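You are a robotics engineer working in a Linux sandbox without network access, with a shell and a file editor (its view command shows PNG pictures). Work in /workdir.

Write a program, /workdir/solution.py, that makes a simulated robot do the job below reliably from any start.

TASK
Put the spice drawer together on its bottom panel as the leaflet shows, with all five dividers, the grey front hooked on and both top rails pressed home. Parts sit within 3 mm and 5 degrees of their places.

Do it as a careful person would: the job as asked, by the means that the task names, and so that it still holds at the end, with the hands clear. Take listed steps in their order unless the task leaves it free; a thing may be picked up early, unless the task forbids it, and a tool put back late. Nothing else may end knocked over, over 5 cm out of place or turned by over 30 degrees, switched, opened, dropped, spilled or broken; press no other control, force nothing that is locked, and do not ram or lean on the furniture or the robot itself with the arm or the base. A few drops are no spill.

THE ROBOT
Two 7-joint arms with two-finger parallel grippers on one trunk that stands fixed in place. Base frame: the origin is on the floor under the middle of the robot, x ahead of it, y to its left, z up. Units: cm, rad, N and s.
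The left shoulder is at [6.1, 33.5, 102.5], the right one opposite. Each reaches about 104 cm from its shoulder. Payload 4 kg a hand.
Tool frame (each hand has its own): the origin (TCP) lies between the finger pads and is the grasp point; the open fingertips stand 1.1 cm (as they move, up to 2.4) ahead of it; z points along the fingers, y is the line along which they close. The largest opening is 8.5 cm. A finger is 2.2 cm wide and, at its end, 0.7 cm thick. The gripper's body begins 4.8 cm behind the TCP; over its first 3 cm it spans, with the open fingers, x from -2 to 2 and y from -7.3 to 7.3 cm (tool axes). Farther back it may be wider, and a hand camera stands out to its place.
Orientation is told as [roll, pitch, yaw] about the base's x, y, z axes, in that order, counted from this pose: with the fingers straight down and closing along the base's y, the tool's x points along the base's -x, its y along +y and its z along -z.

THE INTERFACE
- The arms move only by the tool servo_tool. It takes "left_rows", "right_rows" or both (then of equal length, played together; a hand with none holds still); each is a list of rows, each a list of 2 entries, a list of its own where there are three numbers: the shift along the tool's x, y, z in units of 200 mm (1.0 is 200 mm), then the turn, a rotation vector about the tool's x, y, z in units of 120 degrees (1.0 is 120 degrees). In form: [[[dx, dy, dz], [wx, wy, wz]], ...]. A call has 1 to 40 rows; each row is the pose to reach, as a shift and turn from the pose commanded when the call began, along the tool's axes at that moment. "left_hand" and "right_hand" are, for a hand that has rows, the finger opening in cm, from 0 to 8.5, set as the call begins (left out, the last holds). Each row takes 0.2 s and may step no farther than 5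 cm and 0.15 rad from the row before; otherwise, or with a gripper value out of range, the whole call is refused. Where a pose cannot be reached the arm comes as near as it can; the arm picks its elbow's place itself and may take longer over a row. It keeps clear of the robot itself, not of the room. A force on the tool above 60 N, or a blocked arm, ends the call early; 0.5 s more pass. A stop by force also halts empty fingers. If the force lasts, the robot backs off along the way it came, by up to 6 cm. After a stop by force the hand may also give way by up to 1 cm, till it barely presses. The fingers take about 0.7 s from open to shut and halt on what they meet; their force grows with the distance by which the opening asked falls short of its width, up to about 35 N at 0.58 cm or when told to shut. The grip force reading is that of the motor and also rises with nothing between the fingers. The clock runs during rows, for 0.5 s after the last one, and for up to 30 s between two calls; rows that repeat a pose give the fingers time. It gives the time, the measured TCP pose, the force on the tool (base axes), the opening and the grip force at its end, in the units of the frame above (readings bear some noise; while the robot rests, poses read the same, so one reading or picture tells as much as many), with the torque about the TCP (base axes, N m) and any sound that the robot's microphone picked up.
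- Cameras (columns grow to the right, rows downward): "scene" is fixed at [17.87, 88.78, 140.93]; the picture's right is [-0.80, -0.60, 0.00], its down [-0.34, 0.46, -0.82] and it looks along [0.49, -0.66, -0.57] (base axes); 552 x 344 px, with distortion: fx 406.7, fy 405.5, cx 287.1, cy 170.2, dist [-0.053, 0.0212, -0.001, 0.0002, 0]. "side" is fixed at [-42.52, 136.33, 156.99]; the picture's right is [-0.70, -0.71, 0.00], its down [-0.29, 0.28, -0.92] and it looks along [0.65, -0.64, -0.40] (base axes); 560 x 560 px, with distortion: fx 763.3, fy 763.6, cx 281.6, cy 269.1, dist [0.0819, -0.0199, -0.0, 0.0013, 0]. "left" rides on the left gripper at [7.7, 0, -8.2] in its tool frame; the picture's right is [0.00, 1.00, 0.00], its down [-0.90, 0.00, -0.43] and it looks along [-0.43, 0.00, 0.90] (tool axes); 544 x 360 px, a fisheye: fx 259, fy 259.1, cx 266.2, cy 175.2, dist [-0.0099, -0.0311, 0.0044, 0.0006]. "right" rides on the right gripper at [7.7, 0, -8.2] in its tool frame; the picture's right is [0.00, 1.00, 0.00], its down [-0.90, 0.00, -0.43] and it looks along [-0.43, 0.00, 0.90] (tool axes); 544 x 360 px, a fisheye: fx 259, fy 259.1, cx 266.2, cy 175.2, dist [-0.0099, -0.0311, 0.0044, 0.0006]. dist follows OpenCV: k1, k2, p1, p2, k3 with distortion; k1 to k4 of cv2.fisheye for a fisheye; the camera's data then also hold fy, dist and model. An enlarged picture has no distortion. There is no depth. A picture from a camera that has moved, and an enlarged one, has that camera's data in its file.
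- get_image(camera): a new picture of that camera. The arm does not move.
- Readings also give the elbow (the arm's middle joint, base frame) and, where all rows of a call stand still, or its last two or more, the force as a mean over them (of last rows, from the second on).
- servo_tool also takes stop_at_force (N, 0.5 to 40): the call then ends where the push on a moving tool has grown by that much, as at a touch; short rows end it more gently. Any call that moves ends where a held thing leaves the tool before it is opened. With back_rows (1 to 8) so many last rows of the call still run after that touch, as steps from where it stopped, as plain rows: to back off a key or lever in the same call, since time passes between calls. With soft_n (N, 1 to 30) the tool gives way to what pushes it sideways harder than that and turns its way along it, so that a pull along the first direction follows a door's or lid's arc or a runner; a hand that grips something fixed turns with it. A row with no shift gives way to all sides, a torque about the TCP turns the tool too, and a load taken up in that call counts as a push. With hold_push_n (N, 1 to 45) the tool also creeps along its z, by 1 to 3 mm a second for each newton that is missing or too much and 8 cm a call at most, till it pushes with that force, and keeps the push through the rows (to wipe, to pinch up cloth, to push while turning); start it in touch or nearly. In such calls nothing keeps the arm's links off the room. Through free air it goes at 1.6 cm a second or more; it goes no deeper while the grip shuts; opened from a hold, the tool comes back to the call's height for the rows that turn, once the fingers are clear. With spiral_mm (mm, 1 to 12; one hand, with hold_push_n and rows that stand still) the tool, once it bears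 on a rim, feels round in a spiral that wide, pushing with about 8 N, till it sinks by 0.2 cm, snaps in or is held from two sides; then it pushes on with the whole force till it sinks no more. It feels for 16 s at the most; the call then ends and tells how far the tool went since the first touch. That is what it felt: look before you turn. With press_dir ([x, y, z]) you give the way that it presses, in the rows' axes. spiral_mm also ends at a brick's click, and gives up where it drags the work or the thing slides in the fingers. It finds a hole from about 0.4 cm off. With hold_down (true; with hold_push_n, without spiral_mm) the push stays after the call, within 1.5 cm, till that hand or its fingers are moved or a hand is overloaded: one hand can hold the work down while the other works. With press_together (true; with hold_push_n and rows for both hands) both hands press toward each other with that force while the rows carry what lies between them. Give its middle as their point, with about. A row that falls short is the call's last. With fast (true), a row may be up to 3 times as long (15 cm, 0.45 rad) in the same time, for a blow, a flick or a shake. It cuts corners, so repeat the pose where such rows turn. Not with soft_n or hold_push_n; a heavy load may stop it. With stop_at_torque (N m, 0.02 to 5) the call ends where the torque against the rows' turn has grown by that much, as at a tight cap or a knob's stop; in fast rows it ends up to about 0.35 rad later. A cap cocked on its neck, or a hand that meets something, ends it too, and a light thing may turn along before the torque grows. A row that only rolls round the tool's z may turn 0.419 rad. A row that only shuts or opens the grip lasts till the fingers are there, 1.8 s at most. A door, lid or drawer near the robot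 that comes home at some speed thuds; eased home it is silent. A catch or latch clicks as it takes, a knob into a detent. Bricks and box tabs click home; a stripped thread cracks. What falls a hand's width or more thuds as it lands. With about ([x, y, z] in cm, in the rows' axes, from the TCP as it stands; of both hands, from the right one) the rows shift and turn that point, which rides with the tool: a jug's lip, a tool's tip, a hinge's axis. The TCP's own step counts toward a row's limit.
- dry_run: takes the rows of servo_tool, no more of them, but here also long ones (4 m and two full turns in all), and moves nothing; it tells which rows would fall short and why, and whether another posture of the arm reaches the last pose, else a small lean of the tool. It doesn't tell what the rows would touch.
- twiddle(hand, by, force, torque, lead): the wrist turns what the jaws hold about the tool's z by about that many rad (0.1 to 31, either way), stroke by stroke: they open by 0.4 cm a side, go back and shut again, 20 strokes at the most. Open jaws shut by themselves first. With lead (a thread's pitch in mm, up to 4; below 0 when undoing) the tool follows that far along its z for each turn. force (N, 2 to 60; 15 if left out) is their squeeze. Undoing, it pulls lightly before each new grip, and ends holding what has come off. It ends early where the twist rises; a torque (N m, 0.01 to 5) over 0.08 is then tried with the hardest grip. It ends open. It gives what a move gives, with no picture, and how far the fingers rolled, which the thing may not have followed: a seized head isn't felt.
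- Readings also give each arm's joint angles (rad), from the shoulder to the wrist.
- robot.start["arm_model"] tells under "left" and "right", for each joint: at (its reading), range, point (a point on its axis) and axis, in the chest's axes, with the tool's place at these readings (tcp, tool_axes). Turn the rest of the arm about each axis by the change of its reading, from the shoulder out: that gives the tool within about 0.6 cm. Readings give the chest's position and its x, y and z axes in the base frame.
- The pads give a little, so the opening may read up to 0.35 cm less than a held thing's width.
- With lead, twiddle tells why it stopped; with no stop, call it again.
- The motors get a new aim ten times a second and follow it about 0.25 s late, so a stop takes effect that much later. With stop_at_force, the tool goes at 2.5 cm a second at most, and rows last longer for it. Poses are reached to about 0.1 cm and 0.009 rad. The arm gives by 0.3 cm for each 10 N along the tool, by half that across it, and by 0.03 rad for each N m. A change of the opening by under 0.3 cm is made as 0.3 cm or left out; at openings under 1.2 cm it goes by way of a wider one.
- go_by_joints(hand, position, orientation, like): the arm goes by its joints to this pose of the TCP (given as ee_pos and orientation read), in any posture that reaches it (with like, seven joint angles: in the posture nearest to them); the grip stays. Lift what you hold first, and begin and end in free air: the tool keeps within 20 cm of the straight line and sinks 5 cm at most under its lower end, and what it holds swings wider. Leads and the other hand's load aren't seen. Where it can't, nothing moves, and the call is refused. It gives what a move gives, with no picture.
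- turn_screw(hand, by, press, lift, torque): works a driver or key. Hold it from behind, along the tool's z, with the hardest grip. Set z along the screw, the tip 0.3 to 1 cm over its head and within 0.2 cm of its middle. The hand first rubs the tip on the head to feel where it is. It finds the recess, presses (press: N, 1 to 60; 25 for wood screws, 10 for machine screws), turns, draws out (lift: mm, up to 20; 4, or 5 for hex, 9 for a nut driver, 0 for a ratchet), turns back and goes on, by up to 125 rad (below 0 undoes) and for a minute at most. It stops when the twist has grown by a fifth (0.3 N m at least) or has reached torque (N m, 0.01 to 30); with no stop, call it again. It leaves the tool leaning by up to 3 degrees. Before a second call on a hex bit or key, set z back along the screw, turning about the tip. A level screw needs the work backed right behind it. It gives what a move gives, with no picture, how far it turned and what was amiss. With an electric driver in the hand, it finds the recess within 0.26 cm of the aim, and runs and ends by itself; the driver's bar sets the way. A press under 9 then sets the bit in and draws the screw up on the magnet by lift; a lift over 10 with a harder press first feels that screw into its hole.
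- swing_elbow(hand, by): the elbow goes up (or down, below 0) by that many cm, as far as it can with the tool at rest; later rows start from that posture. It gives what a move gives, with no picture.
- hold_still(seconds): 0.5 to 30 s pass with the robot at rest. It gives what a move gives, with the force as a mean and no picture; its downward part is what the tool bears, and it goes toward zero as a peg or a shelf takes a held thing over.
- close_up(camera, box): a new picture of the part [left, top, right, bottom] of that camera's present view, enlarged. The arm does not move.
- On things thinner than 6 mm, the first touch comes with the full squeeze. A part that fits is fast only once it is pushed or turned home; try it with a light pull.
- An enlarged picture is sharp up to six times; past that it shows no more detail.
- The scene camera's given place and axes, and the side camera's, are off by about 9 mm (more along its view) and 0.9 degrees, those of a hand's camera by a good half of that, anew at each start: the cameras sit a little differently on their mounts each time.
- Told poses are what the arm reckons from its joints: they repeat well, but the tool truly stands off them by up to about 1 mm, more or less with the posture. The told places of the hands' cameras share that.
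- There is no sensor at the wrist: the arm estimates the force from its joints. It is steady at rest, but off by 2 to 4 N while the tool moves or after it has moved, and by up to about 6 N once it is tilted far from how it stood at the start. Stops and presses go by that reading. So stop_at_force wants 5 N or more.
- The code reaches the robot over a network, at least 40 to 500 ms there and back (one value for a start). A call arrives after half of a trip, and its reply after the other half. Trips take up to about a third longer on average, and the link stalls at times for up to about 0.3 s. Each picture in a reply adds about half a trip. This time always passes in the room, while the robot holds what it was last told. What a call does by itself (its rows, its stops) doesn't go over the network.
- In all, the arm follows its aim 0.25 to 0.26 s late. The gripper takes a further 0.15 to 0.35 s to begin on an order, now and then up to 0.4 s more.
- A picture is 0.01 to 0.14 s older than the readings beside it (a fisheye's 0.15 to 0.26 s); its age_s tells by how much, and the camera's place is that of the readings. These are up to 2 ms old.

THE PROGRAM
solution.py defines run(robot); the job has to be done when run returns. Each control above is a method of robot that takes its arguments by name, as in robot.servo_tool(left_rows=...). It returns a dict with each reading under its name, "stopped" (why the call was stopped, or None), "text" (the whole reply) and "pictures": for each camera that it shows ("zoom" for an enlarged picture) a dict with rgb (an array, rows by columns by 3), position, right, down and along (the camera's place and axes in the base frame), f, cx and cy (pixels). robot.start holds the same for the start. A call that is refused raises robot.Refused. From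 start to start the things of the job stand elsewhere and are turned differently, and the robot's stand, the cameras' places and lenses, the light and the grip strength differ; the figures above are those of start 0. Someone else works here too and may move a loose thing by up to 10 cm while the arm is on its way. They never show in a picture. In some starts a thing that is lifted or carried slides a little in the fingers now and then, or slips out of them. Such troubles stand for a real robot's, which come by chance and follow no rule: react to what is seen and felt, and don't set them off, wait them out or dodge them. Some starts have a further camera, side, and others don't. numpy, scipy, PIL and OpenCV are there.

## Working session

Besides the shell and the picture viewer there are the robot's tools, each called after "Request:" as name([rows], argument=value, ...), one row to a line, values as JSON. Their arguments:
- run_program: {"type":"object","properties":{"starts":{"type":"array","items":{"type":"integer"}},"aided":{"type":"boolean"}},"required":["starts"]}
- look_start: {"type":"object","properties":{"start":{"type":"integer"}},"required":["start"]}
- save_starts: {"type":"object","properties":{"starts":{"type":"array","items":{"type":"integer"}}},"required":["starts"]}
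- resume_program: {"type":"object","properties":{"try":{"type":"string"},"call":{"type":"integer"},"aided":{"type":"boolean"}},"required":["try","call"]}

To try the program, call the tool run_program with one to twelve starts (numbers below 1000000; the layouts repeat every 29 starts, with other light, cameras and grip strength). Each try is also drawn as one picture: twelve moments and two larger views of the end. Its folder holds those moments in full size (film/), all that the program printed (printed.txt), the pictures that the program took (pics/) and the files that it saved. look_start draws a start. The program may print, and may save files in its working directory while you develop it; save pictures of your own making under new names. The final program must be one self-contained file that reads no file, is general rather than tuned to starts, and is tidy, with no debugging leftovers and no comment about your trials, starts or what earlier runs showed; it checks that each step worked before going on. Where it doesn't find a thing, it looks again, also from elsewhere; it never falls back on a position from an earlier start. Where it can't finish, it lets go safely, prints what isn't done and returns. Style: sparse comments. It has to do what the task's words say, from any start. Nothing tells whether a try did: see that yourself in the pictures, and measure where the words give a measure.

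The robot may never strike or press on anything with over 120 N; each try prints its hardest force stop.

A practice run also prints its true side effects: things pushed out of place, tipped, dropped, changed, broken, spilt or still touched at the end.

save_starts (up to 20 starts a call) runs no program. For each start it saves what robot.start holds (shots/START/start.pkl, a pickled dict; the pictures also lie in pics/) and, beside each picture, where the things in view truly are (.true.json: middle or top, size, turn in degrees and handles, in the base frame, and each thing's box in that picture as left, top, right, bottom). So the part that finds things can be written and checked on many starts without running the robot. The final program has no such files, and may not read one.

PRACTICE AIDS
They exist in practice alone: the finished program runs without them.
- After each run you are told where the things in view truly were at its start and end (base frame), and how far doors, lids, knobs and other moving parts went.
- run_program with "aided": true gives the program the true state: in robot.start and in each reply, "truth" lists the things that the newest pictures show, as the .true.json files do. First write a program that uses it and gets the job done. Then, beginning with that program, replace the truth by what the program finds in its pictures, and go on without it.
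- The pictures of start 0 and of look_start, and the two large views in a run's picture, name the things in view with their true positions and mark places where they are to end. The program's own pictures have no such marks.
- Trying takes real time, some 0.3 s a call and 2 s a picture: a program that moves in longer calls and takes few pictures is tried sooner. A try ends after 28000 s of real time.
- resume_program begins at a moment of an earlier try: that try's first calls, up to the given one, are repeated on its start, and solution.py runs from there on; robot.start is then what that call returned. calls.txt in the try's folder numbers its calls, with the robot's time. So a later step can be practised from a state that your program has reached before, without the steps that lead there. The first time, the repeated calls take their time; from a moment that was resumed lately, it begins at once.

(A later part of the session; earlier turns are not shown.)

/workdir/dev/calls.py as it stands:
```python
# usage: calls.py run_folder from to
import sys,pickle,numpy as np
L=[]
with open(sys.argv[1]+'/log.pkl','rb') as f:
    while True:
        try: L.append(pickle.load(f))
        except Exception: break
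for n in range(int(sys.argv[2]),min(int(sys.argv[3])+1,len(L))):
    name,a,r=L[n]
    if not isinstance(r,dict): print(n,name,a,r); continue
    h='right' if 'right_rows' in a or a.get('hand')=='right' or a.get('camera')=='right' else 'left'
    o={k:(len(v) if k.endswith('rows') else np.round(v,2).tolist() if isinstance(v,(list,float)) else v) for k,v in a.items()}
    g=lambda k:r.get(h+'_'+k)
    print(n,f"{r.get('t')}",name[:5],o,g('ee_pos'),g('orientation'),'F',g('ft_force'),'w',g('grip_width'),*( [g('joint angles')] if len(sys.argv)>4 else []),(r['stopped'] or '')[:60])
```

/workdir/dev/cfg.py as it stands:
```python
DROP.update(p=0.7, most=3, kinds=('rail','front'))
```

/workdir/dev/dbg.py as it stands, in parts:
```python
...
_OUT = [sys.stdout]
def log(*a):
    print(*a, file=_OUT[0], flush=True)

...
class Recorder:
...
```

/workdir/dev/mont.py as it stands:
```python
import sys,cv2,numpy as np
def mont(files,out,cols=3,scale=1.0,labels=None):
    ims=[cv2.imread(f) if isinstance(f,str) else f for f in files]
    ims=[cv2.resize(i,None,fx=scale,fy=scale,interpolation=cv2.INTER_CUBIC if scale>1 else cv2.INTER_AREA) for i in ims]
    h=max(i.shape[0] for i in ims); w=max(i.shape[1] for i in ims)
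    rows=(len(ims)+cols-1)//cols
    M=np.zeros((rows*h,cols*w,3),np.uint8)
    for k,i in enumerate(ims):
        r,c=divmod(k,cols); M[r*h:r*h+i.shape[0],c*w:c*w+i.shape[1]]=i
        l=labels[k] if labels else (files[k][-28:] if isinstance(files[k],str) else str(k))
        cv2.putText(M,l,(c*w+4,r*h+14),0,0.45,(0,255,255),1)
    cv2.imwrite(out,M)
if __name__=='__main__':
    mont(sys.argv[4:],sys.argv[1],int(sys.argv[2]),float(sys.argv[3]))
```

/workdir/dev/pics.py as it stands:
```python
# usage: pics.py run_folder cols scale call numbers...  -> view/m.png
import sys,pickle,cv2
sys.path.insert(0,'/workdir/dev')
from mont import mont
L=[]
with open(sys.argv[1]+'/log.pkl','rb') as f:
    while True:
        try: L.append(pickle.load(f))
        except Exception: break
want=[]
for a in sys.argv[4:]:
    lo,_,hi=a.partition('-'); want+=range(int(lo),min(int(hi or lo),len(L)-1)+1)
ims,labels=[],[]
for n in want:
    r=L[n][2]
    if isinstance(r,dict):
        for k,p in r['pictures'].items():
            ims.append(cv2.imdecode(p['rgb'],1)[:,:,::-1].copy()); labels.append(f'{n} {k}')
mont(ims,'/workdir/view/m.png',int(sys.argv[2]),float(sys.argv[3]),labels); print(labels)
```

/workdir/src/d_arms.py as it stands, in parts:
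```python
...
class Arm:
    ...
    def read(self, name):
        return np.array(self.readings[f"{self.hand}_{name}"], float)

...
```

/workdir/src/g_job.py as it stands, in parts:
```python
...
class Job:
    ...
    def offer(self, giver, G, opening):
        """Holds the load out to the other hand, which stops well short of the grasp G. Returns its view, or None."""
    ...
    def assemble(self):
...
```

Request:
run_program(starts=[150,151,152,153,154,155], aided=true)

```text
start 150: the program ran to its end; ended at 849 s after 459 calls; force stops 0; side effects: none; picture: runs/031_start150/film.png
truly, at the start (base frame, cm): drawer bottom middle [58.3, 15.2, 75.2], turned 175.0 degrees; drawer side middle [65.7, 47.3, 78.0], turned -93.0 degrees; drawer end middle [65.5, 43.0, 77.6], turned 87.0 degrees; dark divider middle [64.0, -5.9, 77.3], turned -88.0 degrees; drawer side middle [65.2, 38.6, 78.0], turned 87.0 degrees; drawer end middle [65.0, 34.3, 77.6], turned -93.0 degrees; dark divider middle [64.3, -13.2, 77.3], turned -88.0 degrees; light divider middle [63.8, -2.2, 77.3], turned -88.0 degrees; light divider middle [64.1, -9.5, 77.3], turned -88.0 degrees; light divider middle [64.4, -16.9, 77.3], turned -88.0 degrees; grey shaker front middle [70.2, 59.1, 78.4], turned -94.0 degrees; walnut top rail middle [68.9, -24.0, 74.6], turned -93.0 degrees; walnut top rail middle [60.8, -31.3, 74.6], turned -96.0 degrees; maple clamping caul middle [65.2, -68.3, 90.4], turned 89.0 degrees; divider rack middle [64.1, -9.5, 75.1], turned -88.0 degrees; board rack middle [65.4, 40.8, 75.1], turned -93.0 degrees
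truly, at the end (base frame, cm): drawer bottom middle [58.3, 15.1, 75.2], turned 175.0 degrees; drawer side middle [69.6, 14.1, 78.4], turned 175.0 degrees; drawer end middle [57.4, 4.2, 78.0], turned 85.0 degrees; dark divider middle [61.8, 14.8, 77.7], turned -5.0 degrees; drawer side middle [46.9, 16.1, 78.4], turned -5.0 degrees; drawer end middle [59.2, 26.0, 78.0], turned -95.0 degrees; dark divider middle [54.7, 15.4, 77.7], turned -5.0 degrees; light divider middle [58.7, 20.5, 77.7], turned -95.0 degrees; light divider middle [57.8, 9.7, 77.7], turned -95.0 degrees; light divider middle [58.3, 15.1, 77.7], turned -95.0 degrees; grey shaker front middle [59.1, 37.3, 77.2], turned -93.0 degrees; walnut top rail middle [68.9, -24.0, 74.6], turned -93.0 degrees; walnut top rail middle [60.8, -31.3, 74.6], turned -96.0 degrees; maple clamping caul middle [65.2, -68.3, 90.4], turned 89.0 degrees; board rack middle [65.3, 40.5, 75.1], turned -92.0 degrees; maple clamping caul middle [72.1, -68.7, 90.4], turned 89.0 degrees
DROP front 5/14
Trying again: the front slipped out of the left hand.
Looking again: no grasp on the front was free.
Looking again: no grasp on the front was free.
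Looking again: no grasp on the front was free.
Looking again: no grasp on the front was free.
Looking again: no grasp on the front was free.
Looking again: no grasp on the front was free.
Looking again: no grasp on the front was free.
Looking again: no grasp on the front was free.
Not done: the front could not be fitted. Still to fit: 1 front, 2 rail.
calls 459 t 849.1

start 151: the program ran to its end; ended at 956 s after 553 calls; force stops 0; side effects: none; picture: runs/031_start151/film.png
truly, at the start (base frame, cm): drawer bottom middle [66.5, 14.5, 75.2], turned -100.0 degrees; drawer side middle [72.5, 46.8, 78.0], turned -93.0 degrees; drawer end middle [72.2, 42.4, 77.6], turned 87.0 degrees; dark divider middle [66.8, -8.9, 77.3], turned -90.0 degrees; drawer side middle [72.0, 38.1, 78.0], turned 87.0 degrees; drawer end middle [71.8, 33.7, 77.6], turned -93.0 degrees; dark divider middle [66.8, -16.3, 77.3], turned -90.0 degrees; light divider middle [66.8, -5.2, 77.3], turned -90.0 degrees; light divider middle [66.8, -12.6, 77.3], turned -90.0 degrees; light divider middle [66.8, -20.0, 77.3], turned -90.0 degrees; grey shaker front middle [85.6, 55.7, 78.4], turned -84.0 degrees; walnut top rail middle [73.3, -25.2, 74.6], turned -87.0 degrees; walnut top rail middle [65.4, -29.7, 74.6], turned -89.0 degrees; divider rack middle [66.8, -12.6, 75.1], turned -90.0 degrees; board rack middle [72.1, 40.3, 75.1], turned -93.0 degrees
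truly, at the end (base frame, cm): drawer bottom middle [61.8, 15.6, 75.2], turned -100.0 degrees; drawer side middle [63.7, 26.8, 78.4], turned -100.0 degrees; drawer end middle [51.1, 17.5, 78.0], turned -10.0 degrees; dark divider middle [62.4, 19.2, 77.7], turned -100.0 degrees; drawer side middle [59.9, 4.5, 78.4], turned 80.0 degrees; drawer end middle [72.6, 13.8, 78.0], turned 170.0 degrees; dark divider middle [61.2, 12.1, 77.7], turned -100.0 degrees; light divider middle [56.5, 16.6, 77.7], turned -10.0 degrees; light divider middle [67.1, 14.7, 77.7], turned 170.0 degrees; light divider middle [61.8, 15.7, 77.7], turned -10.0 degrees; grey shaker front middle [48.7, 17.9, 78.5], turned -10.0 degrees; walnut top rail middle [59.9, 4.5, 81.5], turned -100.0 degrees; walnut top rail middle [63.7, 26.8, 81.5], turned -100.0 degrees; maple clamping caul middle [70.2, -68.3, 90.4], turned 89.0 degrees; board rack middle [72.1, 40.0, 75.1], turned -93.0 degrees; maple clamping caul middle [77.1, -68.7, 90.4], turned 89.0 degrees
DROP rail 3/17
Trying again: the rail slipped out of the right hand.
The drawer is assembled.
calls 553 t 956.1

start 152: the program ran to its end; ended at 896 s after 468 calls; force stops 0; side effects: dr front on the floor; picture: runs/031_start152/film.png
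truly, at the start (base frame, cm): drawer bottom middle [63.1, 23.0, 75.2], turned -91.0 degrees; drawer side middle [64.0, 57.3, 78.0], turned -98.0 degrees; drawer end middle [63.3, 52.9, 77.6], turned 82.0 degrees; dark divider middle [60.9, 2.9, 77.3], turned -95.0 degrees; drawer side middle [62.7, 48.6, 78.0], turned 82.0 degrees; drawer end middle [62.1, 44.3, 77.6], turned -98.0 degrees; dark divider middle [60.2, -4.5, 77.3], turned -95.0 degrees; light divider middle [61.2, 6.6, 77.3], turned -95.0 degrees; light divider middle [60.6, -0.8, 77.3], turned -95.0 degrees; light divider middle [59.9, -8.1, 77.3], turned -95.0 degrees; grey shaker front middle [62.6, 74.6, 78.4], turned -82.0 degrees; walnut top rail middle [69.5, -15.7, 74.6], turned -86.0 degrees; walnut top rail middle [61.0, -21.0, 74.6], turned -83.0 degrees; divider rack middle [60.6, -0.8, 75.1], turned -95.0 degrees; board rack middle [63.0, 50.8, 75.1], turned -98.0 degrees
truly, at the end (base frame, cm): drawer bottom middle [62.1, 24.1, 75.2], turned -93.0 degrees; drawer side middle [62.7, 35.4, 78.4], turned -93.0 degrees; drawer end middle [51.2, 24.5, 78.0], turned -3.0 degrees; dark divider middle [62.0, 20.4, 77.7], turned -93.0 degrees; drawer side middle [61.6, 12.7, 78.4], turned 87.0 degrees; drawer end middle [73.0, 23.5, 78.0], turned 177.0 degrees; dark divider middle [62.3, 27.6, 77.7], turned -93.0 degrees; light divider middle [62.1, 24.0, 77.7], turned 177.0 degrees; light divider middle [56.8, 24.3, 77.7], turned -3.0 degrees; light divider middle [67.5, 23.8, 77.7], turned 177.0 degrees; grey shaker front middle [-26.6, 24.0, 3.1], turned 91.0 degrees; walnut top rail middle [69.5, -15.7, 74.6], turned -86.0 degrees; walnut top rail middle [61.0, -21.0, 74.6], turned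 -83.0 degrees; maple clamping caul middle [65.2, -58.2, 90.4], turned 89.0 degrees; maple clamping caul middle [72.2, -58.7, 90.4], turned 89.0 degrees; board rack middle [63.0, 50.6, 75.1], turned -98.0 degrees
Trying again: the dark slid in the fingers.
DROP front 17/25
Trying again: the front slipped out of the left hand.
Not done: the dropped front was not found. Still to fit: 1 front, 2 rail.
calls 468 t 896.0

start 153: the program ran to its end; ended at 966 s after 522 calls; force stops 0; side effects: none; picture: runs/031_start153/film.png
truly, at the start (base frame, cm): drawer bottom middle [58.8, 17.1, 75.2], turned 171.0 degrees; drawer side middle [59.5, 51.8, 78.0], turned -88.0 degrees; drawer end middle [59.7, 47.4, 77.6], turned 92.0 degrees; dark divider middle [63.1, -5.1, 77.3], turned -96.0 degrees; drawer side middle [59.9, 43.1, 78.0], turned 92.0 degrees; drawer end middle [60.1, 38.8, 77.6], turned -88.0 degrees; dark divider middle [62.3, -12.5, 77.3], turned -96.0 degrees; light divider middle [63.4, -1.4, 77.3], turned -96.0 degrees; light divider middle [62.7, -8.8, 77.3], turned -96.0 degrees; light divider middle [61.9, -16.2, 77.3], turned -96.0 degrees; grey shaker front middle [62.4, 68.1, 78.4], turned -99.0 degrees; walnut top rail middle [60.6, -23.7, 74.6], turned 94.0 degrees; walnut top rail middle [67.4, -29.8, 74.6], turned -90.0 degrees; divider rack middle [62.7, -8.8, 75.1], turned -96.0 degrees
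truly, at the end (base frame, cm): drawer bottom middle [59.1, 17.3, 75.2], turned 171.0 degrees; drawer side middle [70.4, 15.7, 78.4], turned 171.0 degrees; drawer end middle [57.6, 6.6, 78.0], turned 81.0 degrees; dark divider middle [62.8, 16.8, 77.7], turned -9.0 degrees; drawer side middle [47.9, 19.0, 78.4], turned -9.0 degrees; drawer end middle [60.8, 28.1, 78.0], turned -99.0 degrees; dark divider middle [55.6, 17.9, 77.7], turned -9.0 degrees; light divider middle [60.0, 22.7, 77.7], turned -99.0 degrees; light divider middle [58.4, 12.0, 77.7], turned -99.0 degrees; light divider middle [59.2, 17.3, 77.7], turned -99.0 degrees; grey shaker front middle [61.3, 30.5, 78.5], turned -99.0 degrees; walnut top rail middle [47.9, 19.0, 81.5], turned 171.0 degrees; walnut top rail middle [70.4, 15.7, 81.5], turned -9.0 degrees; maple clamping caul middle [60.2, -68.3, 90.4], turned 89.0 degrees; board rack middle [59.8, 45.3, 75.1], turned -88.0 degrees; maple clamping caul middle [67.1, -68.7, 90.4], turned 89.0 degrees
DROP front 5/16
Trying again: the front slipped out of the left hand.
DROP rail 13/25
Trying again: the rail slipped out of the right hand.
The drawer is assembled.
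calls 522 t 966.3

start 154: the program ran to its end; ended at 1256 s after 562 calls; force stops 0; side effects: none; picture: runs/031_start154/film.png
truly, at the start (base frame, cm): drawer bottom middle [60.1, 27.1, 75.2], turned -170.0 degrees; drawer side middle [60.1, 60.7, 78.0], turned -66.0 degrees; drawer end middle [61.8, 56.7, 77.6], turned 114.0 degrees; dark divider middle [62.2, 4.8, 77.3], turned -92.0 degrees; drawer side middle [63.6, 52.8, 78.0], turned 114.0 degrees; drawer end middle [65.4, 48.8, 77.6], turned -66.0 degrees; dark divider middle [61.9, -2.6, 77.3], turned -92.0 degrees; light divider middle [62.3, 8.5, 77.3], turned -92.0 degrees; light divider middle [62.0, 1.1, 77.3], turned -92.0 degrees; light divider middle [61.7, -6.3, 77.3], turned -92.0 degrees; grey shaker front middle [67.0, 75.0, 78.4], turned -90.0 degrees; walnut top rail middle [61.0, -15.0, 74.6], turned -87.0 degrees; walnut top rail middle [66.5, -23.5, 74.6], turned -73.0 degrees; divider rack middle [62.0, 1.1, 75.1], turned -92.0 degrees
truly, at the end (base frame, cm): drawer bottom middle [60.1, 27.0, 75.2], turned -170.0 degrees; drawer side middle [71.3, 29.0, 78.4], turned -170.0 degrees; drawer end middle [62.0, 16.3, 78.0], turned 100.0 degrees; dark divider middle [56.6, 26.4, 77.7], turned -170.0 degrees; drawer side middle [48.9, 25.1, 78.4], turned 10.0 degrees; drawer end middle [58.3, 37.8, 78.0], turned -80.0 degrees; dark divider middle [63.7, 27.6, 77.7], turned -170.0 degrees; light divider middle [61.1, 21.7, 77.7], turned -80.0 degrees; light divider middle [59.2, 32.3, 77.7], turned -80.0 degrees; light divider middle [60.2, 27.0, 77.7], turned -80.0 degrees; grey shaker front middle [54.4, -12.6, 77.3], turned 106.0 degrees; walnut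 top rail middle [61.3, -16.9, 74.6], turned -77.0 degrees; walnut top rail middle [66.5, -23.5, 74.6], turned -73.0 degrees; maple clamping caul middle [65.2, -58.3, 90.4], turned 89.0 degrees; maple clamping caul middle [72.1, -58.7, 90.4], turned 89.0 degrees; board rack middle [62.7, 54.8, 75.1], turned -66.0 degrees
DROP front 4/17
Trying again: the front slipped out of the left hand.
Trying again: the fingers did not close on the front.
Trying again: the fingers did not close on the front.
Looking again: no hand gets hold of the front the right way up.
Looking again: no grasp on the front was free.
Looking again: no grasp on the front was free.
Looking again: no grasp on the front was free.
Looking again: no grasp on the front was free.
Looking again: no grasp on the front was free.
Looking again: no grasp on the front was free.
Looking again: no grasp on the front was free.
Not done: the front could not be fitted. Still to fit: 1 front, 2 rail.
calls 562 t 1256.1

start 155: the program ran to its end; ended at 1064 s after 599 calls; force stops 0; side effects: none; picture: runs/031_start155/film.png
truly, at the start (base frame, cm): drawer bottom middle [68.0, 14.1, 75.2], turned -8.0 degrees; drawer side middle [71.3, 46.3, 78.0], turned -92.0 degrees; drawer end middle [71.2, 41.9, 77.6], turned 88.0 degrees; dark divider middle [65.7, -7.2, 77.3], turned -89.0 degrees; drawer side middle [71.0, 37.6, 78.0], turned 88.0 degrees; drawer end middle [70.8, 33.2, 77.6], turned -92.0 degrees; dark divider middle [65.9, -14.6, 77.3], turned -89.0 degrees; light divider middle [65.7, -3.5, 77.3], turned -89.0 degrees; light divider middle [65.8, -10.9, 77.3], turned -89.0 degrees; light divider middle [65.9, -18.3, 77.3], turned -89.0 degrees; grey shaker front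 middle [75.7, 61.2, 78.4], turned -68.0 degrees; walnut top rail middle [70.5, -27.2, 74.6], turned -78.0 degrees; walnut top rail middle [72.3, -33.6, 74.6], turned 90.0 degrees; divider rack middle [65.8, -10.9, 75.1], turned -89.0 degrees
truly, at the end (base frame, cm): drawer bottom middle [62.0, 13.7, 75.2], turned -7.0 degrees; drawer side middle [73.3, 12.3, 78.4], turned 173.0 degrees; drawer end middle [60.6, 2.9, 78.0], turned 83.0 degrees; dark divider middle [65.6, 13.2, 77.7], turned 173.0 degrees; drawer side middle [50.8, 15.1, 78.4], turned -7.0 degrees; drawer end middle [63.4, 24.5, 78.0], turned -97.0 degrees; dark divider middle [58.5, 14.1, 77.7], turned -7.0 degrees; light divider middle [62.7, 19.0, 77.7], turned -97.0 degrees; light divider middle [61.3, 8.3, 77.7], turned -97.0 degrees; light divider middle [62.0, 13.7, 77.7], turned -97.0 degrees; grey shaker front middle [63.8, 26.9, 78.5], turned -97.0 degrees; walnut top rail middle [73.3, 12.3, 81.5], turned -7.0 degrees; walnut top rail middle [50.8, 15.1, 81.5], turned 173.0 degrees; maple clamping caul middle [70.2, -68.3, 90.4], turned 89.0 degrees; board rack middle [71.2, 40.0, 75.1], turned -93.0 degrees; maple clamping caul middle [77.1, -68.7, 90.4], turned 89.0 degrees
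DROP front 14/19
Trying again: the front slipped out of the left hand.
DROP rail 24/27
Trying again: the rail slipped out of the right hand.
DROP rail 2/28
Trying again: the rail slipped out of the right hand.
The drawer is assembled.
calls 599 t 1063.5
```

```bash
cd /workdir; for s in 150 151 152 153 154 155; do echo "== $s"; grep -E 'DROP|seek|pick_up|hand_over|RAISED|!!|holes|offer' runs/031_start$s/trace.txt | grep -v 'heard: snap' | cut -c1-250 | head -32; done
```

```text
== 150
  DROP front at [66.06 47.83 84.48]/176.2 row 5/14
  [383-391] seek(front@[61.9  36.64 84.47]/176.1) -> None [65.1 41.6 77.1] x[-1.    0.03  0.  ] up[-0.03 -0.9   0.43] true front[65.0, 37.6, 78.8]/-92/t64/z[73.9, 83.6]
  [391-395] pick_up(front@[65.14 41.6  77.07]/178.2, [9]) RAISED Trouble: no grasp on the front was free
  [396-404] seek(front@[65.14 41.6  77.07]/178.2) -> None [59.3 41.6 77.1] x[-1.    0.05  0.  ] up[-0.05 -1.    0.08] true front[59.1, 37.3, 77.2]/-93/t86/z[73.7, 80.8]
  [404-404] pick_up(front@[59.27 41.6  77.11]/177.3, [9]) RAISED Trouble: no grasp on the front was free
  [405-413] seek(front@[59.27 41.6  77.11]/177.3) -> None [59.3 41.6 77.1] x[-1.    0.05  0.  ] up[-0.05 -1.    0.07] true front[59.1, 37.3, 77.2]/-93/t86/z[73.7, 80.8]
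  [413-413] pick_up(front@[59.27 41.64 77.08]/177.3, [9]) RAISED Trouble: no grasp on the front was free
  [414-422] seek(front@[59.27 41.64 77.08]/177.3) -> None [59.2 41.6 77.1] x[-1.    0.05 -0.  ] up[-0.05 -1.    0.07] true front[59.1, 37.3, 77.2]/-93/t86/z[73.7, 80.8]
  [422-422] pick_up(front@[59.25 41.65 77.1 ]/177.3, [9]) RAISED Trouble: no grasp on the front was free
  [423-431] seek(front@[59.25 41.65 77.1 ]/177.3) -> None [59.3 41.6 77.1] x[-1.    0.05  0.  ] up[-0.05 -1.    0.07] true front[59.1, 37.3, 77.2]/-93/t86/z[73.7, 80.8]
  [431-431] pick_up(front@[59.27 41.64 77.09]/177.3, [9]) RAISED Trouble: no grasp on the front was free
  [432-440] seek(front@[59.27 41.64 77.09]/177.3) -> None [59.3 41.7 77.1] x[-1.    0.05  0.  ] up[-0.05 -1.    0.07] true front[59.1, 37.3, 77.2]/-93/t86/z[73.7, 80.8]
  [440-440] pick_up(front@[59.26 41.66 77.1 ]/177.3, [9]) RAISED Trouble: no grasp on the front was free
  [441-449] seek(front@[59.26 41.66 77.1 ]/177.3) -> None [59.3 41.6 77.1] x[-1.    0.05  0.  ] up[-0.05 -1.    0.07] true front[59.1, 37.3, 77.2]/-93/t86/z[73.7, 80.8]
  [449-449] pick_up(front@[59.25 41.64 77.09]/177.3, [9]) RAISED Trouble: no grasp on the front was free
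  [450-458] seek(front@[59.25 41.64 77.09]/177.3) -> None [59.3 41.6 77.1] x[-1.    0.05  0.  ] up[-0.05 -1.    0.07] true front[59.1, 37.3, 77.2]/-93/t86/z[73.7, 80.8]
  [458-458] pick_up(front@[59.28 41.63 77.08]/177.3, [9]) RAISED Trouble: no grasp on the front was free
== 151
    !! call 24 servo_tool: stopped in row 1 (left hand): the held thing left the tool; the commanded pose is now the measured one []
    !! refused go_by_joints it found no way there; nothing moved
  DROP rail at [ 73.28 -25.39  86.22]/3.1 row 3/17
    !! call 453 servo_tool: None ['heard: thud']
  [456-465] seek(rail@[ 69.24 -16.47  86.28]/-0.8) -> None [ 71.  -17.4  76.2] x[ 1.    0.03 -0.  ] up[ 0.   -0.02  1.  ] true rail[70.9, -17.4, 76.8]/92/t180/z[76.2, 77.5] rail[63.7, 26.8, 81.5]/-100/t0/z[80.8, 82.1]
  [465-473] pick_up(rail@[ 70.96 -17.43  76.2 ]/1.8, [10]) -> (right,[-0.7  0.   2.8] z[ 0.52  0.   -0.85]) 
  [473-478] offer(right, [ 0.   -0.   -0.03]/0.0, 8.500) -> view 
      holes 0.01
  [478-483] offer(right, [0.  0.7 0.6] z[ 0. -1.  0.], 8.500) -> view 
      holes 0.04
      holes 2.17
  [473-485] find_holes(right, [-0.7  0.   2.8] z[ 0.52  0.   -0.85]) -> [-0.6 -0.2 -1.6] z[0.52 0.03 0.85] rail[56.0, 0.1, 99.0]/120/t137/z[98.1, 100.0] rail[63.7, 26.8, 81.5]/-100/t0/z[80.8, 82.1] [56.2 -0.3 99.4] x[0.87 0.5  0.  ] up[-0.35  0.61 -0
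[485 t=838] hand_over(right, [10]) ...
  [485-489] offer(right, [ 6.4 -0.7  0.6] z[ 0.  1. -0.], 2.870) -> view 
  [485-500] hand_over(right, [10]) -> (left,[ 6.4 -0.7  0.6] z[ 0.  1. -0.]) 
[500 t=864] hand_over(left, [10]) ...
  [500-505] offer(left, [-0.7  0.   2.8] z[ 0.52  0.   -0.85], 2.900) -> view 
  [500-517] hand_over(left, [10]) -> (right,[-0.7  0.   2.8] z[ 0.52  0.   -0.85]) 
== 152
  [228-250] enter(left, [-0.   3.6  1.2]/180.0) RAISED Slipped: the dark slid in the fingers
  DROP front at [51.13 35.68 84.6 ]/-110.2 row 17/25
    !! call 426 servo_tool: None ['heard: thud, thud']
  [428-467] seek(front@[48.66 27.36 84.54]/-97.2) RAISED Trouble: the dropped front was not found
  [428-467] retrieve(front@[48.66 27.36 84.54]/-97.2) RAISED Trouble: the dropped front was not found
  [428-467] fit_next(front) RAISED Trouble: the dropped front was not found
== 153
  DROP front at [61.5  57.21 84.47]/170.8 row 5/16
  [372-380] seek(front@[60.83 46.11 84.58]/171.0) -> None [60.3 54.7 75.5] x[-0.97  0.23 -0.11] up[-0.12 -0.01  0.99] true front[59.7, 54.4, 79.9]/-103/t7/z[73.9, 85.8]
  [380-388] pick_up(front@[60.28 54.65 75.52]/166.7, [11]) -> (left,[0.8 0.  9.5] z[-0.64  0.   -0.76]) 
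  DROP rail at [53.68  0.24 86.3 ]/47.1 row 13/25
  [466-476] seek(rail@[51.54  7.36 86.32]/59.7) -> None [55.9 -0.2 76.2] x[ 1.   -0.03  0.  ] up[0.   0.03 1.  ] true rail[55.9, -0.3, 76.8]/89/t0/z[76.2, 77.5] rail[70.4, 15.6, 81.5]/-9/t1/z[80.8, 82.1]
  [476-486] pick_up(rail@[55.91 -0.24 76.21]/-1.7, [10]) -> (right,[-0.7  0.   2.8] z[ 0.52  0.   -0.85]) 
  [486-490] offer(right, [ 0.   -0.   -0.03]/0.0, 8.500) -> view 
      holes 2.23
  [486-491] find_holes(right, [-0.7  0.   2.8] z[ 0.52  0.   -0.85]) -> [-0.7  0.   2.8] z[ 0.52  0.   -0.85] rail[56.0, -10.1, 99.0]/-167/t90/z[98.3, 99.8] rail[70.4, 15.6, 81.5]/-9/t1/z[80.8, 82.1] [56.  -9.4 99. ] x[ 1.   -0.01  0.01] up[-0.01 -1.
== 154
  DROP front at [65.99 71.63 84.4 ]/-179.3 row 4/17
  [357-365] seek(front@[63.29 61.48 84.54]/-176.6) -> None [64.  71.1 79.1] x[-0.99 -0.14 -0.  ] up[-0.12  0.87 -0.48] true front[63.3, 75.0, 77.1]/98/t119/z[72.1, 82.1]
  [365-373] pick_up(front@[63.95 71.1  79.08]/-172.0, [9]) -> (left,[ 0.   -0.   -0.04]/-180.0) 
[373 t=743] hand_over(left, [9]) ...
  [373-373] offer(left, [-7.8  0.   9. ] z[ 0.61  0.   -0.8 ], 3.400) -> None 
  [373-378] offer(left, [-9.8  0.   8.8] z[ 0.  0. -1.], 3.400) -> view 
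  [373-391] hand_over(left, [9]) -> (right,[-9.8  0.   8.8] z[ 0.  0. -1.]) 
[391 t=779] hand_over(right, [9]) ...
  [391-396] offer(right, [3.2 0.  9.5] z[-0.52  0.   -0.85], 3.400) -> view 
  [399-402] close_on(left, front@[57.88  0.87 94.58]/119.9, [3.2 0.  9.5] z[-0.52  0.   -0.85], (0.150,0.150,0.150,0.020,0.010,0.010), 0) RAISED Trouble: the fingers did not close on the front
  [396-402] approach(left, front@[57.9   0.88 94.72]/119.6, [3.2 0.  9.5] z[-0.52  0.   -0.85], 3.400) RAISED Trouble: the fingers did not close on the front
  [405-410] offer(right, [ 0.   -0.   -0.04]/0.0, 3.400) -> view 
  [391-422] hand_over(right, [9]) -> (left,[ 0.   -0.   -0.04]/0.0) 
[422 t=845] hand_over(left, [9]) ...
  [422-422] offer(left, [-7.8  0.   9. ] z[ 0.61  0.   -0.8 ], 3.400) -> None 
  [422-427] offer(left, [-9.8  0.   8.8] z[ 0.  0. -1.], 3.400) -> view 
  [422-438] hand_over(left, [9]) -> (right,[-9.8  0.   8.8] z[ 0.  0. -1.]) 
[438 t=879] hand_over(right, [9]) ...
  [438-442] offer(right, [3.2 0.  9.5] z[-0.52  0.   -0.85], 3.400) -> view 
  [447-450] close_on(left, front@[58.01  0.95 94.86]/119.5, [3.2 0.  9.5] z[-0.52  0.   -0.85], (0.150,0.150,0.150,0.020,0.010,0.010), 0) RAISED Trouble: the fingers did not close on the front
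  [442-450] approach(left, front@[57.98  0.96 94.85]/119.4, [3.2 0.  9.5] z[-0.52  0.   -0.85], 3.400) RAISED Trouble: the fingers did not close on the front
  [453-460] offer(right, [ 0.   -0.   -0.04]/0.0, 3.400) -> view 
  [438-474] hand_over(right, [9]) -> (left,[ 0.   -0.   -0.04]/0.0) 
[474 t=956] hand_over(left, [9]) ...
  [474-474] offer(left, [-7.8  0.   9. ] z[ 0.61  0.   -0.8 ], 3.400) -> None 
  [474-480] offer(left, [-9.8  0.   8.8] z[ 0.  0. -1.], 3.400) -> view 
  [474-492] hand_over(left, [9]) -> (right,[-9.8  0.   8.8] z[ 0.  0. -1.]) 
  [499-507] seek(front@[56.33 -6.29 79.34]/-3.5) -> None [53.2 -8.4 76.5] x[0.96 0.28 0.  ] up[ 0.27 -0.95  0.16] true front[54.4, -12.6, 77.3]/106/t81/z[73.4, 81.2]
  [507-507] pick_up(front@[53.2  -8.43 76.51]/16.1, [9]) RAISED Trouble: no grasp on the front was free
  [508-516] seek(front@[53.2  -8.43 76.51]/16.1) -> None [53.2 -8.4 76.5] x[0.96 0.28 0.  ] up[ 0.27 -0.95  0.16] true front[54.4, -12.6, 77.3]/106/t81/z[73.4, 81.2]
  [516-516] pick_up(front@[53.24 -8.44 76.49]/16.1, [9]) RAISED Trouble: no grasp on the front was free
  [517-525] seek(front@[53.24 -8.44 76.49]/16.1) -> None [53.2 -8.4 76.5] x[0.96 0.28 0.  ] up[ 0.27 -0.95  0.16] true front[54.4, -12.6, 77.3]/106/t81/z[73.4, 81.2]
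== 155
    !! call 24 servo_tool: stopped in row 1 (left hand): the held thing left the tool; the commanded pose is now the measured one []
    !! call 31 servo_tool: stopped in row 4 (left hand): the held thing left the tool; the commanded pose is now the measured one []
  DROP front at [63.97 30.4  84.41]/175.2 row 14/19
  [405-413] seek(front@[62.87 27.5  84.46]/172.7) -> None [64.3 28.7 74.7] x[-1.    0.05 -0.  ] up[0.04 0.77 0.63] true front[64.3, 32.0, 77.6]/-93/t51/z[72.3, 82.9]
  [413-423] pick_up(front@[64.31 28.73 74.74]/177.2, [10]) -> (left,[0.8 0.  9.5] z[-0.64  0.   -0.76]) 
  DROP rail at [65.93 12.15 85.21]/83.0 row 24/27
  [465-476] seek(rail@[73.36 12.18 83.61]/83.0) -> None [70.  12.2 80.9] x[0.14 0.99 0.01] up[ 0.04 -0.02  1.  ] true rail[70.5, -27.2, 74.6]/-78/t0/z[74.0, 75.3] rail[69.9, 12.2, 81.6]/172/t1/z[80.8, 82.3]
  [476-486] pick_up(rail@[70.02 12.16 80.94]/82.1, [18]) -> (right,[-0.7  0.   2.8] z[ 0.52  0.   -0.85]) 
  [486-490] offer(right, [ 0.   -0.   -0.03]/0.0, 8.500) -> view 
      holes 2.27
  [486-492] find_holes(right, [-0.7  0.   2.8] z[ 0.52  0.   -0.85]) -> [-0.7  0.   2.8] z[ 0.52  0.   -0.85] rail[70.5, -27.2, 74.6]/-78/t0/z[74.0, 75.3] rail[56.1, -10.0, 99.0]/-115/t90/z[98.3, 99.7] [56.2 -9.2 98.9] x[1.   0.02 0.  ] up[ 0.02 -1. 
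  DROP rail at [ 70.43 -27.51  82.65]/12.3 row 2/28
    !! call 539 servo_tool: None ['heard: thud']
  [542-551] seek(rail@[ 69.28 -21.37  85.89]/13.2) -> None [ 70.6 -26.2  74.1] x[ 0.97  0.22 -0.  ] up[-0.01  0.04  1.  ] true rail[70.5, -26.2, 74.6]/-77/t0/z[74.0, 75.3] rail[50.8, 15.1, 81.5]/173/t1/z[80.8, 82.1]
  [551-559] pick_up(rail@[ 70.58 -26.17  74.08]/12.8, (right rail@[ 70.51 -27.43  74.  ]/12.2 -> [73.27 12.3  80.78]/82.8 cost 1.1 G [-1.   0.   2.6] tilt 0.85,right rail@[ 70.51 -27.43  74.  ]/12.2 -> [73.27 12.3  80.78]/82.8 cost 1.1 G [-0.8  0.   
  [559-559] offer(right, [ 0.   -0.   -0.03]/0.0, 8.500) -> None 
  [559-559] offer(right, [ 0.   -0.   -0.03]/-180.0, 8.500) -> None 
      holes 0.30
  [560-564] offer(right, [0.  0.7 0.6] z[ 0. -1.  0.], 8.500) -> view 
      holes 0.05
      holes 0.00
  [565-565] offer(right, [ 0.  -0.7  0.6] z[ 0.  1. -0.], 8.500) -> None 
  [565-565] offer(right, [ 0.  -0.7  0.6] z[ 0.  1. -0.], 8.500) -> None 
      holes 0.30
  [559-567] find_holes(right, [-1.   0.   2.6] z[ 0.75  0.   -0.66]) -> [-1.   0.   2.6] z[ 0.75  0.   -0.66] rail[56.1, 0.0, 99.0]/-60/t45/z[98.1, 100.0] rail[50.8, 15.1, 81.5]/173/t1/z[80.8, 82.1] [55.9  0.3 98.5] x[0.87 0.5  0.  ] up[ 0.36 -0.62  
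```

```bash
cd /workdir && python3 dev/pics.py runs/031_start154 3 0.9 386-402; python3 dev/calls.py runs/031_start154 395 404 | cut -c1-200; grep -A12 '^\[391 ' runs/031_start154/trace.txt | cut -c1-200
```

```text
['395 right', '396 left', '398 left', '402 left']
395 None get_i {'camera': 'right'} None None F None w None 
396 None get_i {'camera': 'left'} None None F None w None 
397 791.8 servo {'left_rows': 3, 'left_hand': 3.4} [50.49, 0.74, 108.74] [-0.496, 0.525, 1.841] F [2.0, 0.4, -1.7] w 3.23 
398 None get_i {'camera': 'left'} None None F None w None 
399 793.3 servo {'left_rows': 1} [51.58, 1.25, 105.8] [-0.508, 0.525, 1.836] F [2.2, -1.9, -1.7] w 3.23 
400 795.6 servo {'left_rows': 7, 'stop_at_force': 8} [52.75, 1.8, 103.11] [-0.506, 0.524, 1.838] F [1.3, -2.4, -2.3] w 3.23 
401 798.0 servo {'left_rows': 5, 'left_hand': 0.0} [52.76, 1.79, 103.09] [-0.506, 0.524, 1.836] F [1.4, -2.2, -2.4] w 0.0 
402 None get_i {'camera': 'left'} None None F None w None 
403 799.7 servo {'left_rows': 2} [52.81, 1.72, 103.06] [-0.506, 0.524, 1.836] F [1.5, -1.7, -2.4] w 0.0 
404 801.3 servo {'left_rows': 4} [50.55, 0.63, 108.55] [-0.506, 0.524, 1.836] F [2.2, -1.1, -2.6] w 0.0 
[391 t=779] hand_over(right, [9]) ...
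  [391-396] offer(right, [3.2 0.  9.5] z[-0.52  0.   -0.85], 3.400) -> view 
  [399-402] close_on(left, front@[57.88  0.87 94.58]/119.9, [3.2 0.  9.5] z[-0.52  0.   -0.85], (0.150,0.150,0.150,0.020,0.010,0.010), 0) RAISED Trouble: the fingers did not close on the front
  [396-402] approach(left, front@[57.9   0.88 94.72]/119.6, [3.2 0.  9.5] z[-0.52  0.   -0.85], 3.400) RAISED Trouble: the fingers did not close on the front
  [405-410] offer(right, [ 0.   -0.   -0.04]/0.0, 3.400) -> view 
  [413-416] close_on(left, front@[55.43 -5.95 98.82]/-1.5, [ 0.   -0.   -0.04]/0.0, (0.150,0.150,0.150,0.020,0.010,0.010), 0) -> None off [ -0.5  -0.4  -1.1 -12.2  -1.2   1.1] F [ 4.1 -3.5  0.8] M [-0
  [410-416] approach(left, front@[55.43 -5.97 99.03]/-1.5, [ 0.   -0.   -0.04]/0.0, 3.400) -> None 
  [391-422] hand_over(right, [9]) -> (left,[ 0.   -0.   -0.04]/0.0) 
[422 t=845] hand_over(left, [9]) ...
  [422-422] offer(left, [-7.8  0.   9. ] z[ 0.61  0.   -0.8 ], 3.400) -> None 
  [422-427] offer(left, [-9.8  0.   8.8] z[ 0.  0. -1.], 3.400) -> view 
  [430-433] close_on(right, front@[55.63 -4.31 99.09]/8.6, [-9.8  0.   8.8] z[ 0.  0. -1.], (0.150,0.150,0.150,0.020,0.010,0.010), 0) -> None off [ 0.1  0.2  0.1 -2.7 -2.8 -1.1] F [-3.1 -4.3  0.5] M [
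  [427-433] approach(right, front@[55.6  -4.39 99.07]/8.3, [-9.8  0.   8.8] z[ 0.  0. -1.], 3.400) -> None 
```

View /workdir/view/m.png

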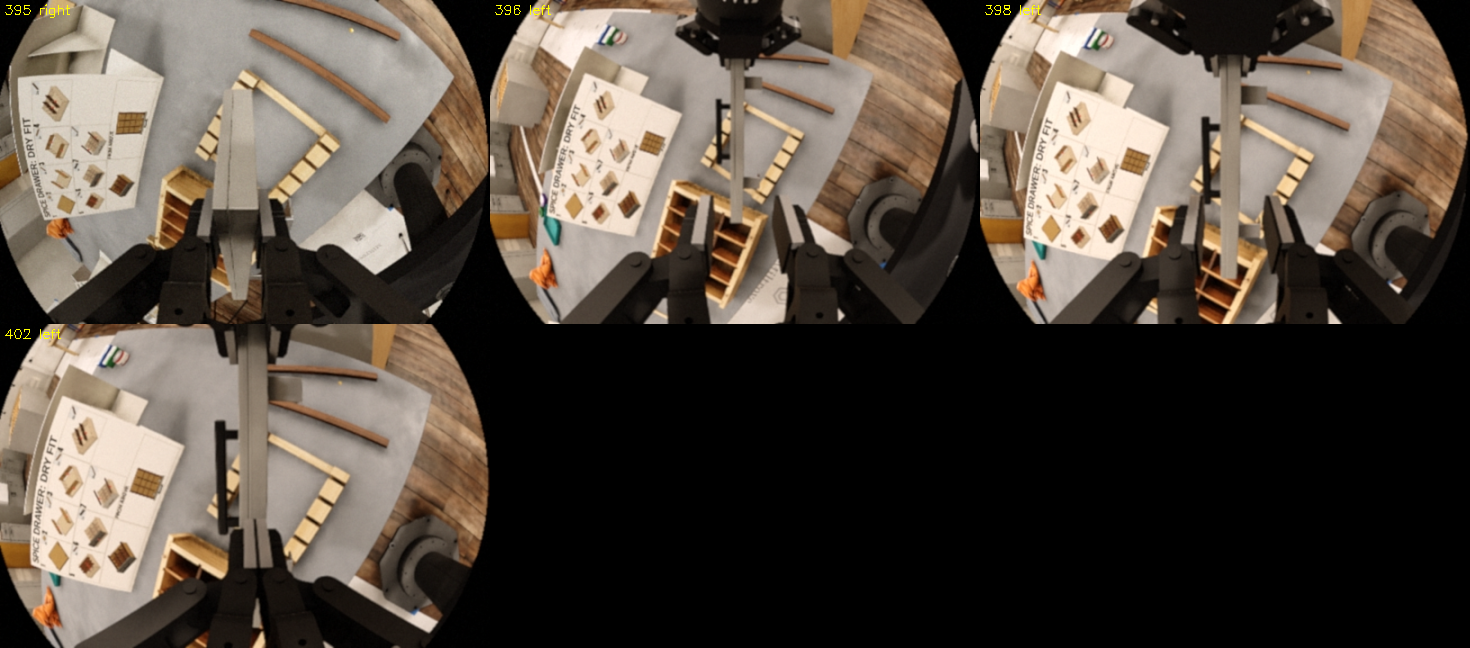

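```bash
cd /workdir && cat dev/replay.py; cp -r src dev/src_031; cat > dev/t27.py <<'EOF'
# replays a run and dumps what each offer() saw
import sys,glob,pickle,os
run,src=sys.argv[1:3]
for f in sorted(glob.glob(f'/workdir/{src}/[a-z]_*.py'))+['/workdir/dev/dbg.py','/workdir/dev/drop.py','/workdir/dev/cfg.py']: exec(compile(open(f).read(),f,'exec'))
os.makedirs('/workdir/dev/offers',exist_ok=True)
_OUT[0]=open('/dev/null','w')
R=Recorder(None,f'/workdir/runs/{run}/log.pkl',record=False)
job=Job(R)
_fit=fit
def fit(views,bodies,scene=(),widths=(0.2,0.1,0.05,0.035)):
    if widths==(0.4,0.2,0.1,0.05):
        part=bodies[0]
        pickle.dump(dict(kind=part.kind,hold=part.chain[1].T,views=[(v.picture,[n.T for n in v.chain],[(b.shape.boxes,b.T) for b in v.screens]) for v in views],truth=R.truth),open(f'/workdir/dev/offers/{run}_{R.n}.pkl','wb'))
    return _fit(views,bodies,scene,widths)
try: job.assemble()
except (EndOfLog,Trouble) as e: print('end',e,R.n)
EOF
(python3 dev/t27.py 031_start154 dev/src_031 &  python3 dev/t27.py 031_start151 dev/src_031; wait); echo "DROP.update(p=0.4, most=3)" > dev/cfg.py;  (python3 dev/t27.py 028_start142 dev/src_028 &  python3 dev/t27.py 028_start144 dev/src_028; wait); ls dev/offers
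```

```text
# usage: replay.py run_folder [upto] ; replays the log offline with the present sources
import glob,sys
for f in sorted(glob.glob(__import__('os').environ.get('SRC','/workdir/src')+'/[a-z]_*.py'))+['/workdir/dev/dbg.py']: exec(compile(open(f).read(),f,'exec'))
sys.path.insert(0,'/workdir/dev')
from mont import mont
def overlay(view,bodies,scene=(),up=1,width=0.05):
    im=cv2.resize(view.rgb[:,:,::-1].astype(np.uint8),None,fx=up,fy=up,interpolation=cv2.INTER_CUBIC)
    for e in read_edges([view],bodies,scene,0.25):
        m,w=e.match(width)
        for uv,n,ww in zip(e.uv,e.normal,w):
            t=np.array([n[1],-n[0]])*2.0/up
            a=((uv-t+0.5)*up-0.5)*16; b=((uv+t+0.5)*up-0.5)*16
            cv2.line(im,tuple(map(int,a)),tuple(map(int,b)),(0,255,0) if ww>0.2 else (0,0,255),1,cv2.LINE_AA,4)
    return im
VIEWS={}
_look=Arm.look
def look(self,*a,**k):
    v=_look(self,*a,**k); VIEWS[self.robot.n]=v
    for n in sorted(VIEWS)[:-12]: del VIEWS[n]
    return v
Arm.look=look
def replay(folder,upto=10**9,quiet=False):
    if quiet: _OUT[0]=open('/dev/null','w')
    R=Recorder(None,folder+'/log.pkl',upto,record=False)
    job=Job(R)
    try: job.assemble()
    except (EndOfLog,Trouble) as e: print('ended:',repr(e))
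    _OUT[0]=sys.stdout
    return job
if __name__=='__main__' and len(sys.argv)>1 and sys.argv[0].endswith('replay.py'):
    job=replay(sys.argv[1],*[int(a) for a in sys.argv[2:3]])Traceback (most recent call last):
  File "/workdir/dev/t27.py", line 7, in <module>
    R=Recorder(None,f'/workdir/runs/{run}/log.pkl',record=False)
  File "/workdir/dev/dbg.py", line 35, in __init__
    self.past = read_log(replay)[:upto + 1] if replay else []
                ~~~~~~~~^^^^^^^^
  File "/workdir/dev/dbg.py", line 23, in read_log
    with open(path, 'rb') as f:
         ~~~~^^^^^^^^^^^^
FileNotFoundError: [Errno 2] No such file or directory: '/workdir/runs/<function run at 0x7eff731afb00>/log.pkl'
Traceback (most recent call last):
  File "/workdir/dev/t27.py", line 7, in <module>
    R=Recorder(None,f'/workdir/runs/{run}/log.pkl',record=False)
  File "/workdir/dev/dbg.py", line 35, in __init__
    self.past = read_log(replay)[:upto + 1] if replay else []
                ~~~~~~~~^^^^^^^^
  File "/workdir/dev/dbg.py", line 23, in read_log
    with open(path, 'rb') as f:
         ~~~~^^^^^^^^^^^^
FileNotFoundError: [Errno 2] No such file or directory: '/workdir/runs/<function run at 0x7f25d94cfb00>/log.pkl'
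Traceback (most recent call last):
  File "/workdir/dev/t27.py", line 4, in <module>
    for f in sorted(glob.glob(f'/workdir/{src}/[a-z]_*.py'))+['/workdir/dev/dbg.py','/workdir/dev/drop.py','/workdir/dev/cfg.py']: exec(compile(open(f).read(),f,'exec'))
                                                                                                                                   ~~~~^^^^^^^^^^^^^^^^^^^^^^^^^^^^^^^^^^
  File "/workdir/dev/dbg.py", line 139, in <module>
    _hole_contrast = hole_contrast
                     ^^^^^^^^^^^^^
NameError: name 'hole_contrast' is not defined
Traceback (most recent call last):
  File "/workdir/dev/t27.py", line 4, in <module>
    for f in sorted(glob.glob(f'/workdir/{src}/[a-z]_*.py'))+['/workdir/dev/dbg.py','/workdir/dev/drop.py','/workdir/dev/cfg.py']: exec(compile(open(f).read(),f,'exec'))
                                                                                                                                   ~~~~^^^^^^^^^^^^^^^^^^^^^^^^^^^^^^^^^^
  File "/workdir/dev/dbg.py", line 139, in <module>
    _hole_contrast = hole_contrast
                     ^^^^^^^^^^^^^
NameError: name 'hole_contrast' is not defined
```

```bash
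cd /workdir; ls; wc -l src/*.py; cat dev/build.sh; cat dev/cfg.py; cat dev/drop.py
```

```text
dev
pics
runs
shots
solution.py
src
start0
view
  113 src/a_geom.py
   75 src/b_parts.py
  191 src/c_vision.py
  270 src/d_arms.py
  239 src/e_find.py
  281 src/f_plan.py
  678 src/g_job.py
 1847 total
#!/bin/bash
# usage: build.sh extra files...
cd /workdir
cat src/[a-z]_*.py "$@" > solution.py
python3 -c "import ast;ast.parse(open('solution.py').read())" && wc -l solution.py
DROP.update(p=0.4, most=3)

# development only: let parts fall in mid-carry
DROP = {'armed': None, 'at': None, 'p': 0.3, 'kinds': None, 'most': 4, 'rng': None, 'had': []}
_play = Arm.play
def play(self, rows, grip=None, **o):
    if DROP['armed'] is not None and self.load and len(rows) > 6:
        f, DROP['armed'] = DROP['armed'], None
        load, self.load = self.load, None
        k = 0 if f < 0 else 2 + int(f * (len(rows) - 4))
        _play(self, rows[:k])
        DROP['at'] = self.T @ load.chain[1].T
        log(f"  DROP {load.kind} at {_desc(DROP['at'])} row {k}/{len(rows)}")
        print(f"DROP {load.kind} {k}/{len(rows)}")
        _play(self, rows[k:k + 3] if k else [self.aim] * 3, THICK[load.kind] + 0.7)
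        self.load = load
        return _play(self, [self.aim] * 4, 0)
    return _play(self, rows, grip, **o)
Arm.play = play
_fit_part = Job.fit_part
def fit_part(self, arm, seat):
    if DROP['rng'] is None:
        st = arm.robot.start
        DROP['rng'] = np.random.default_rng(int(abs(st['left_ee_pos'][0] * 1000 + np.asarray(st['pictures']['left']['rgb']).sum())))
    rng, part = DROP['rng'], arm.load
    if part not in DROP['had'] and len(DROP['had']) < DROP['most'] and part.kind in (DROP['kinds'] or SEATS) and rng.random() < DROP['p']:
        DROP['had'].append(part); DROP['armed'] = rng.uniform(-0.15, 1)
    return _fit_part(self, arm, seat)
Job.fit_part = fit_part
```

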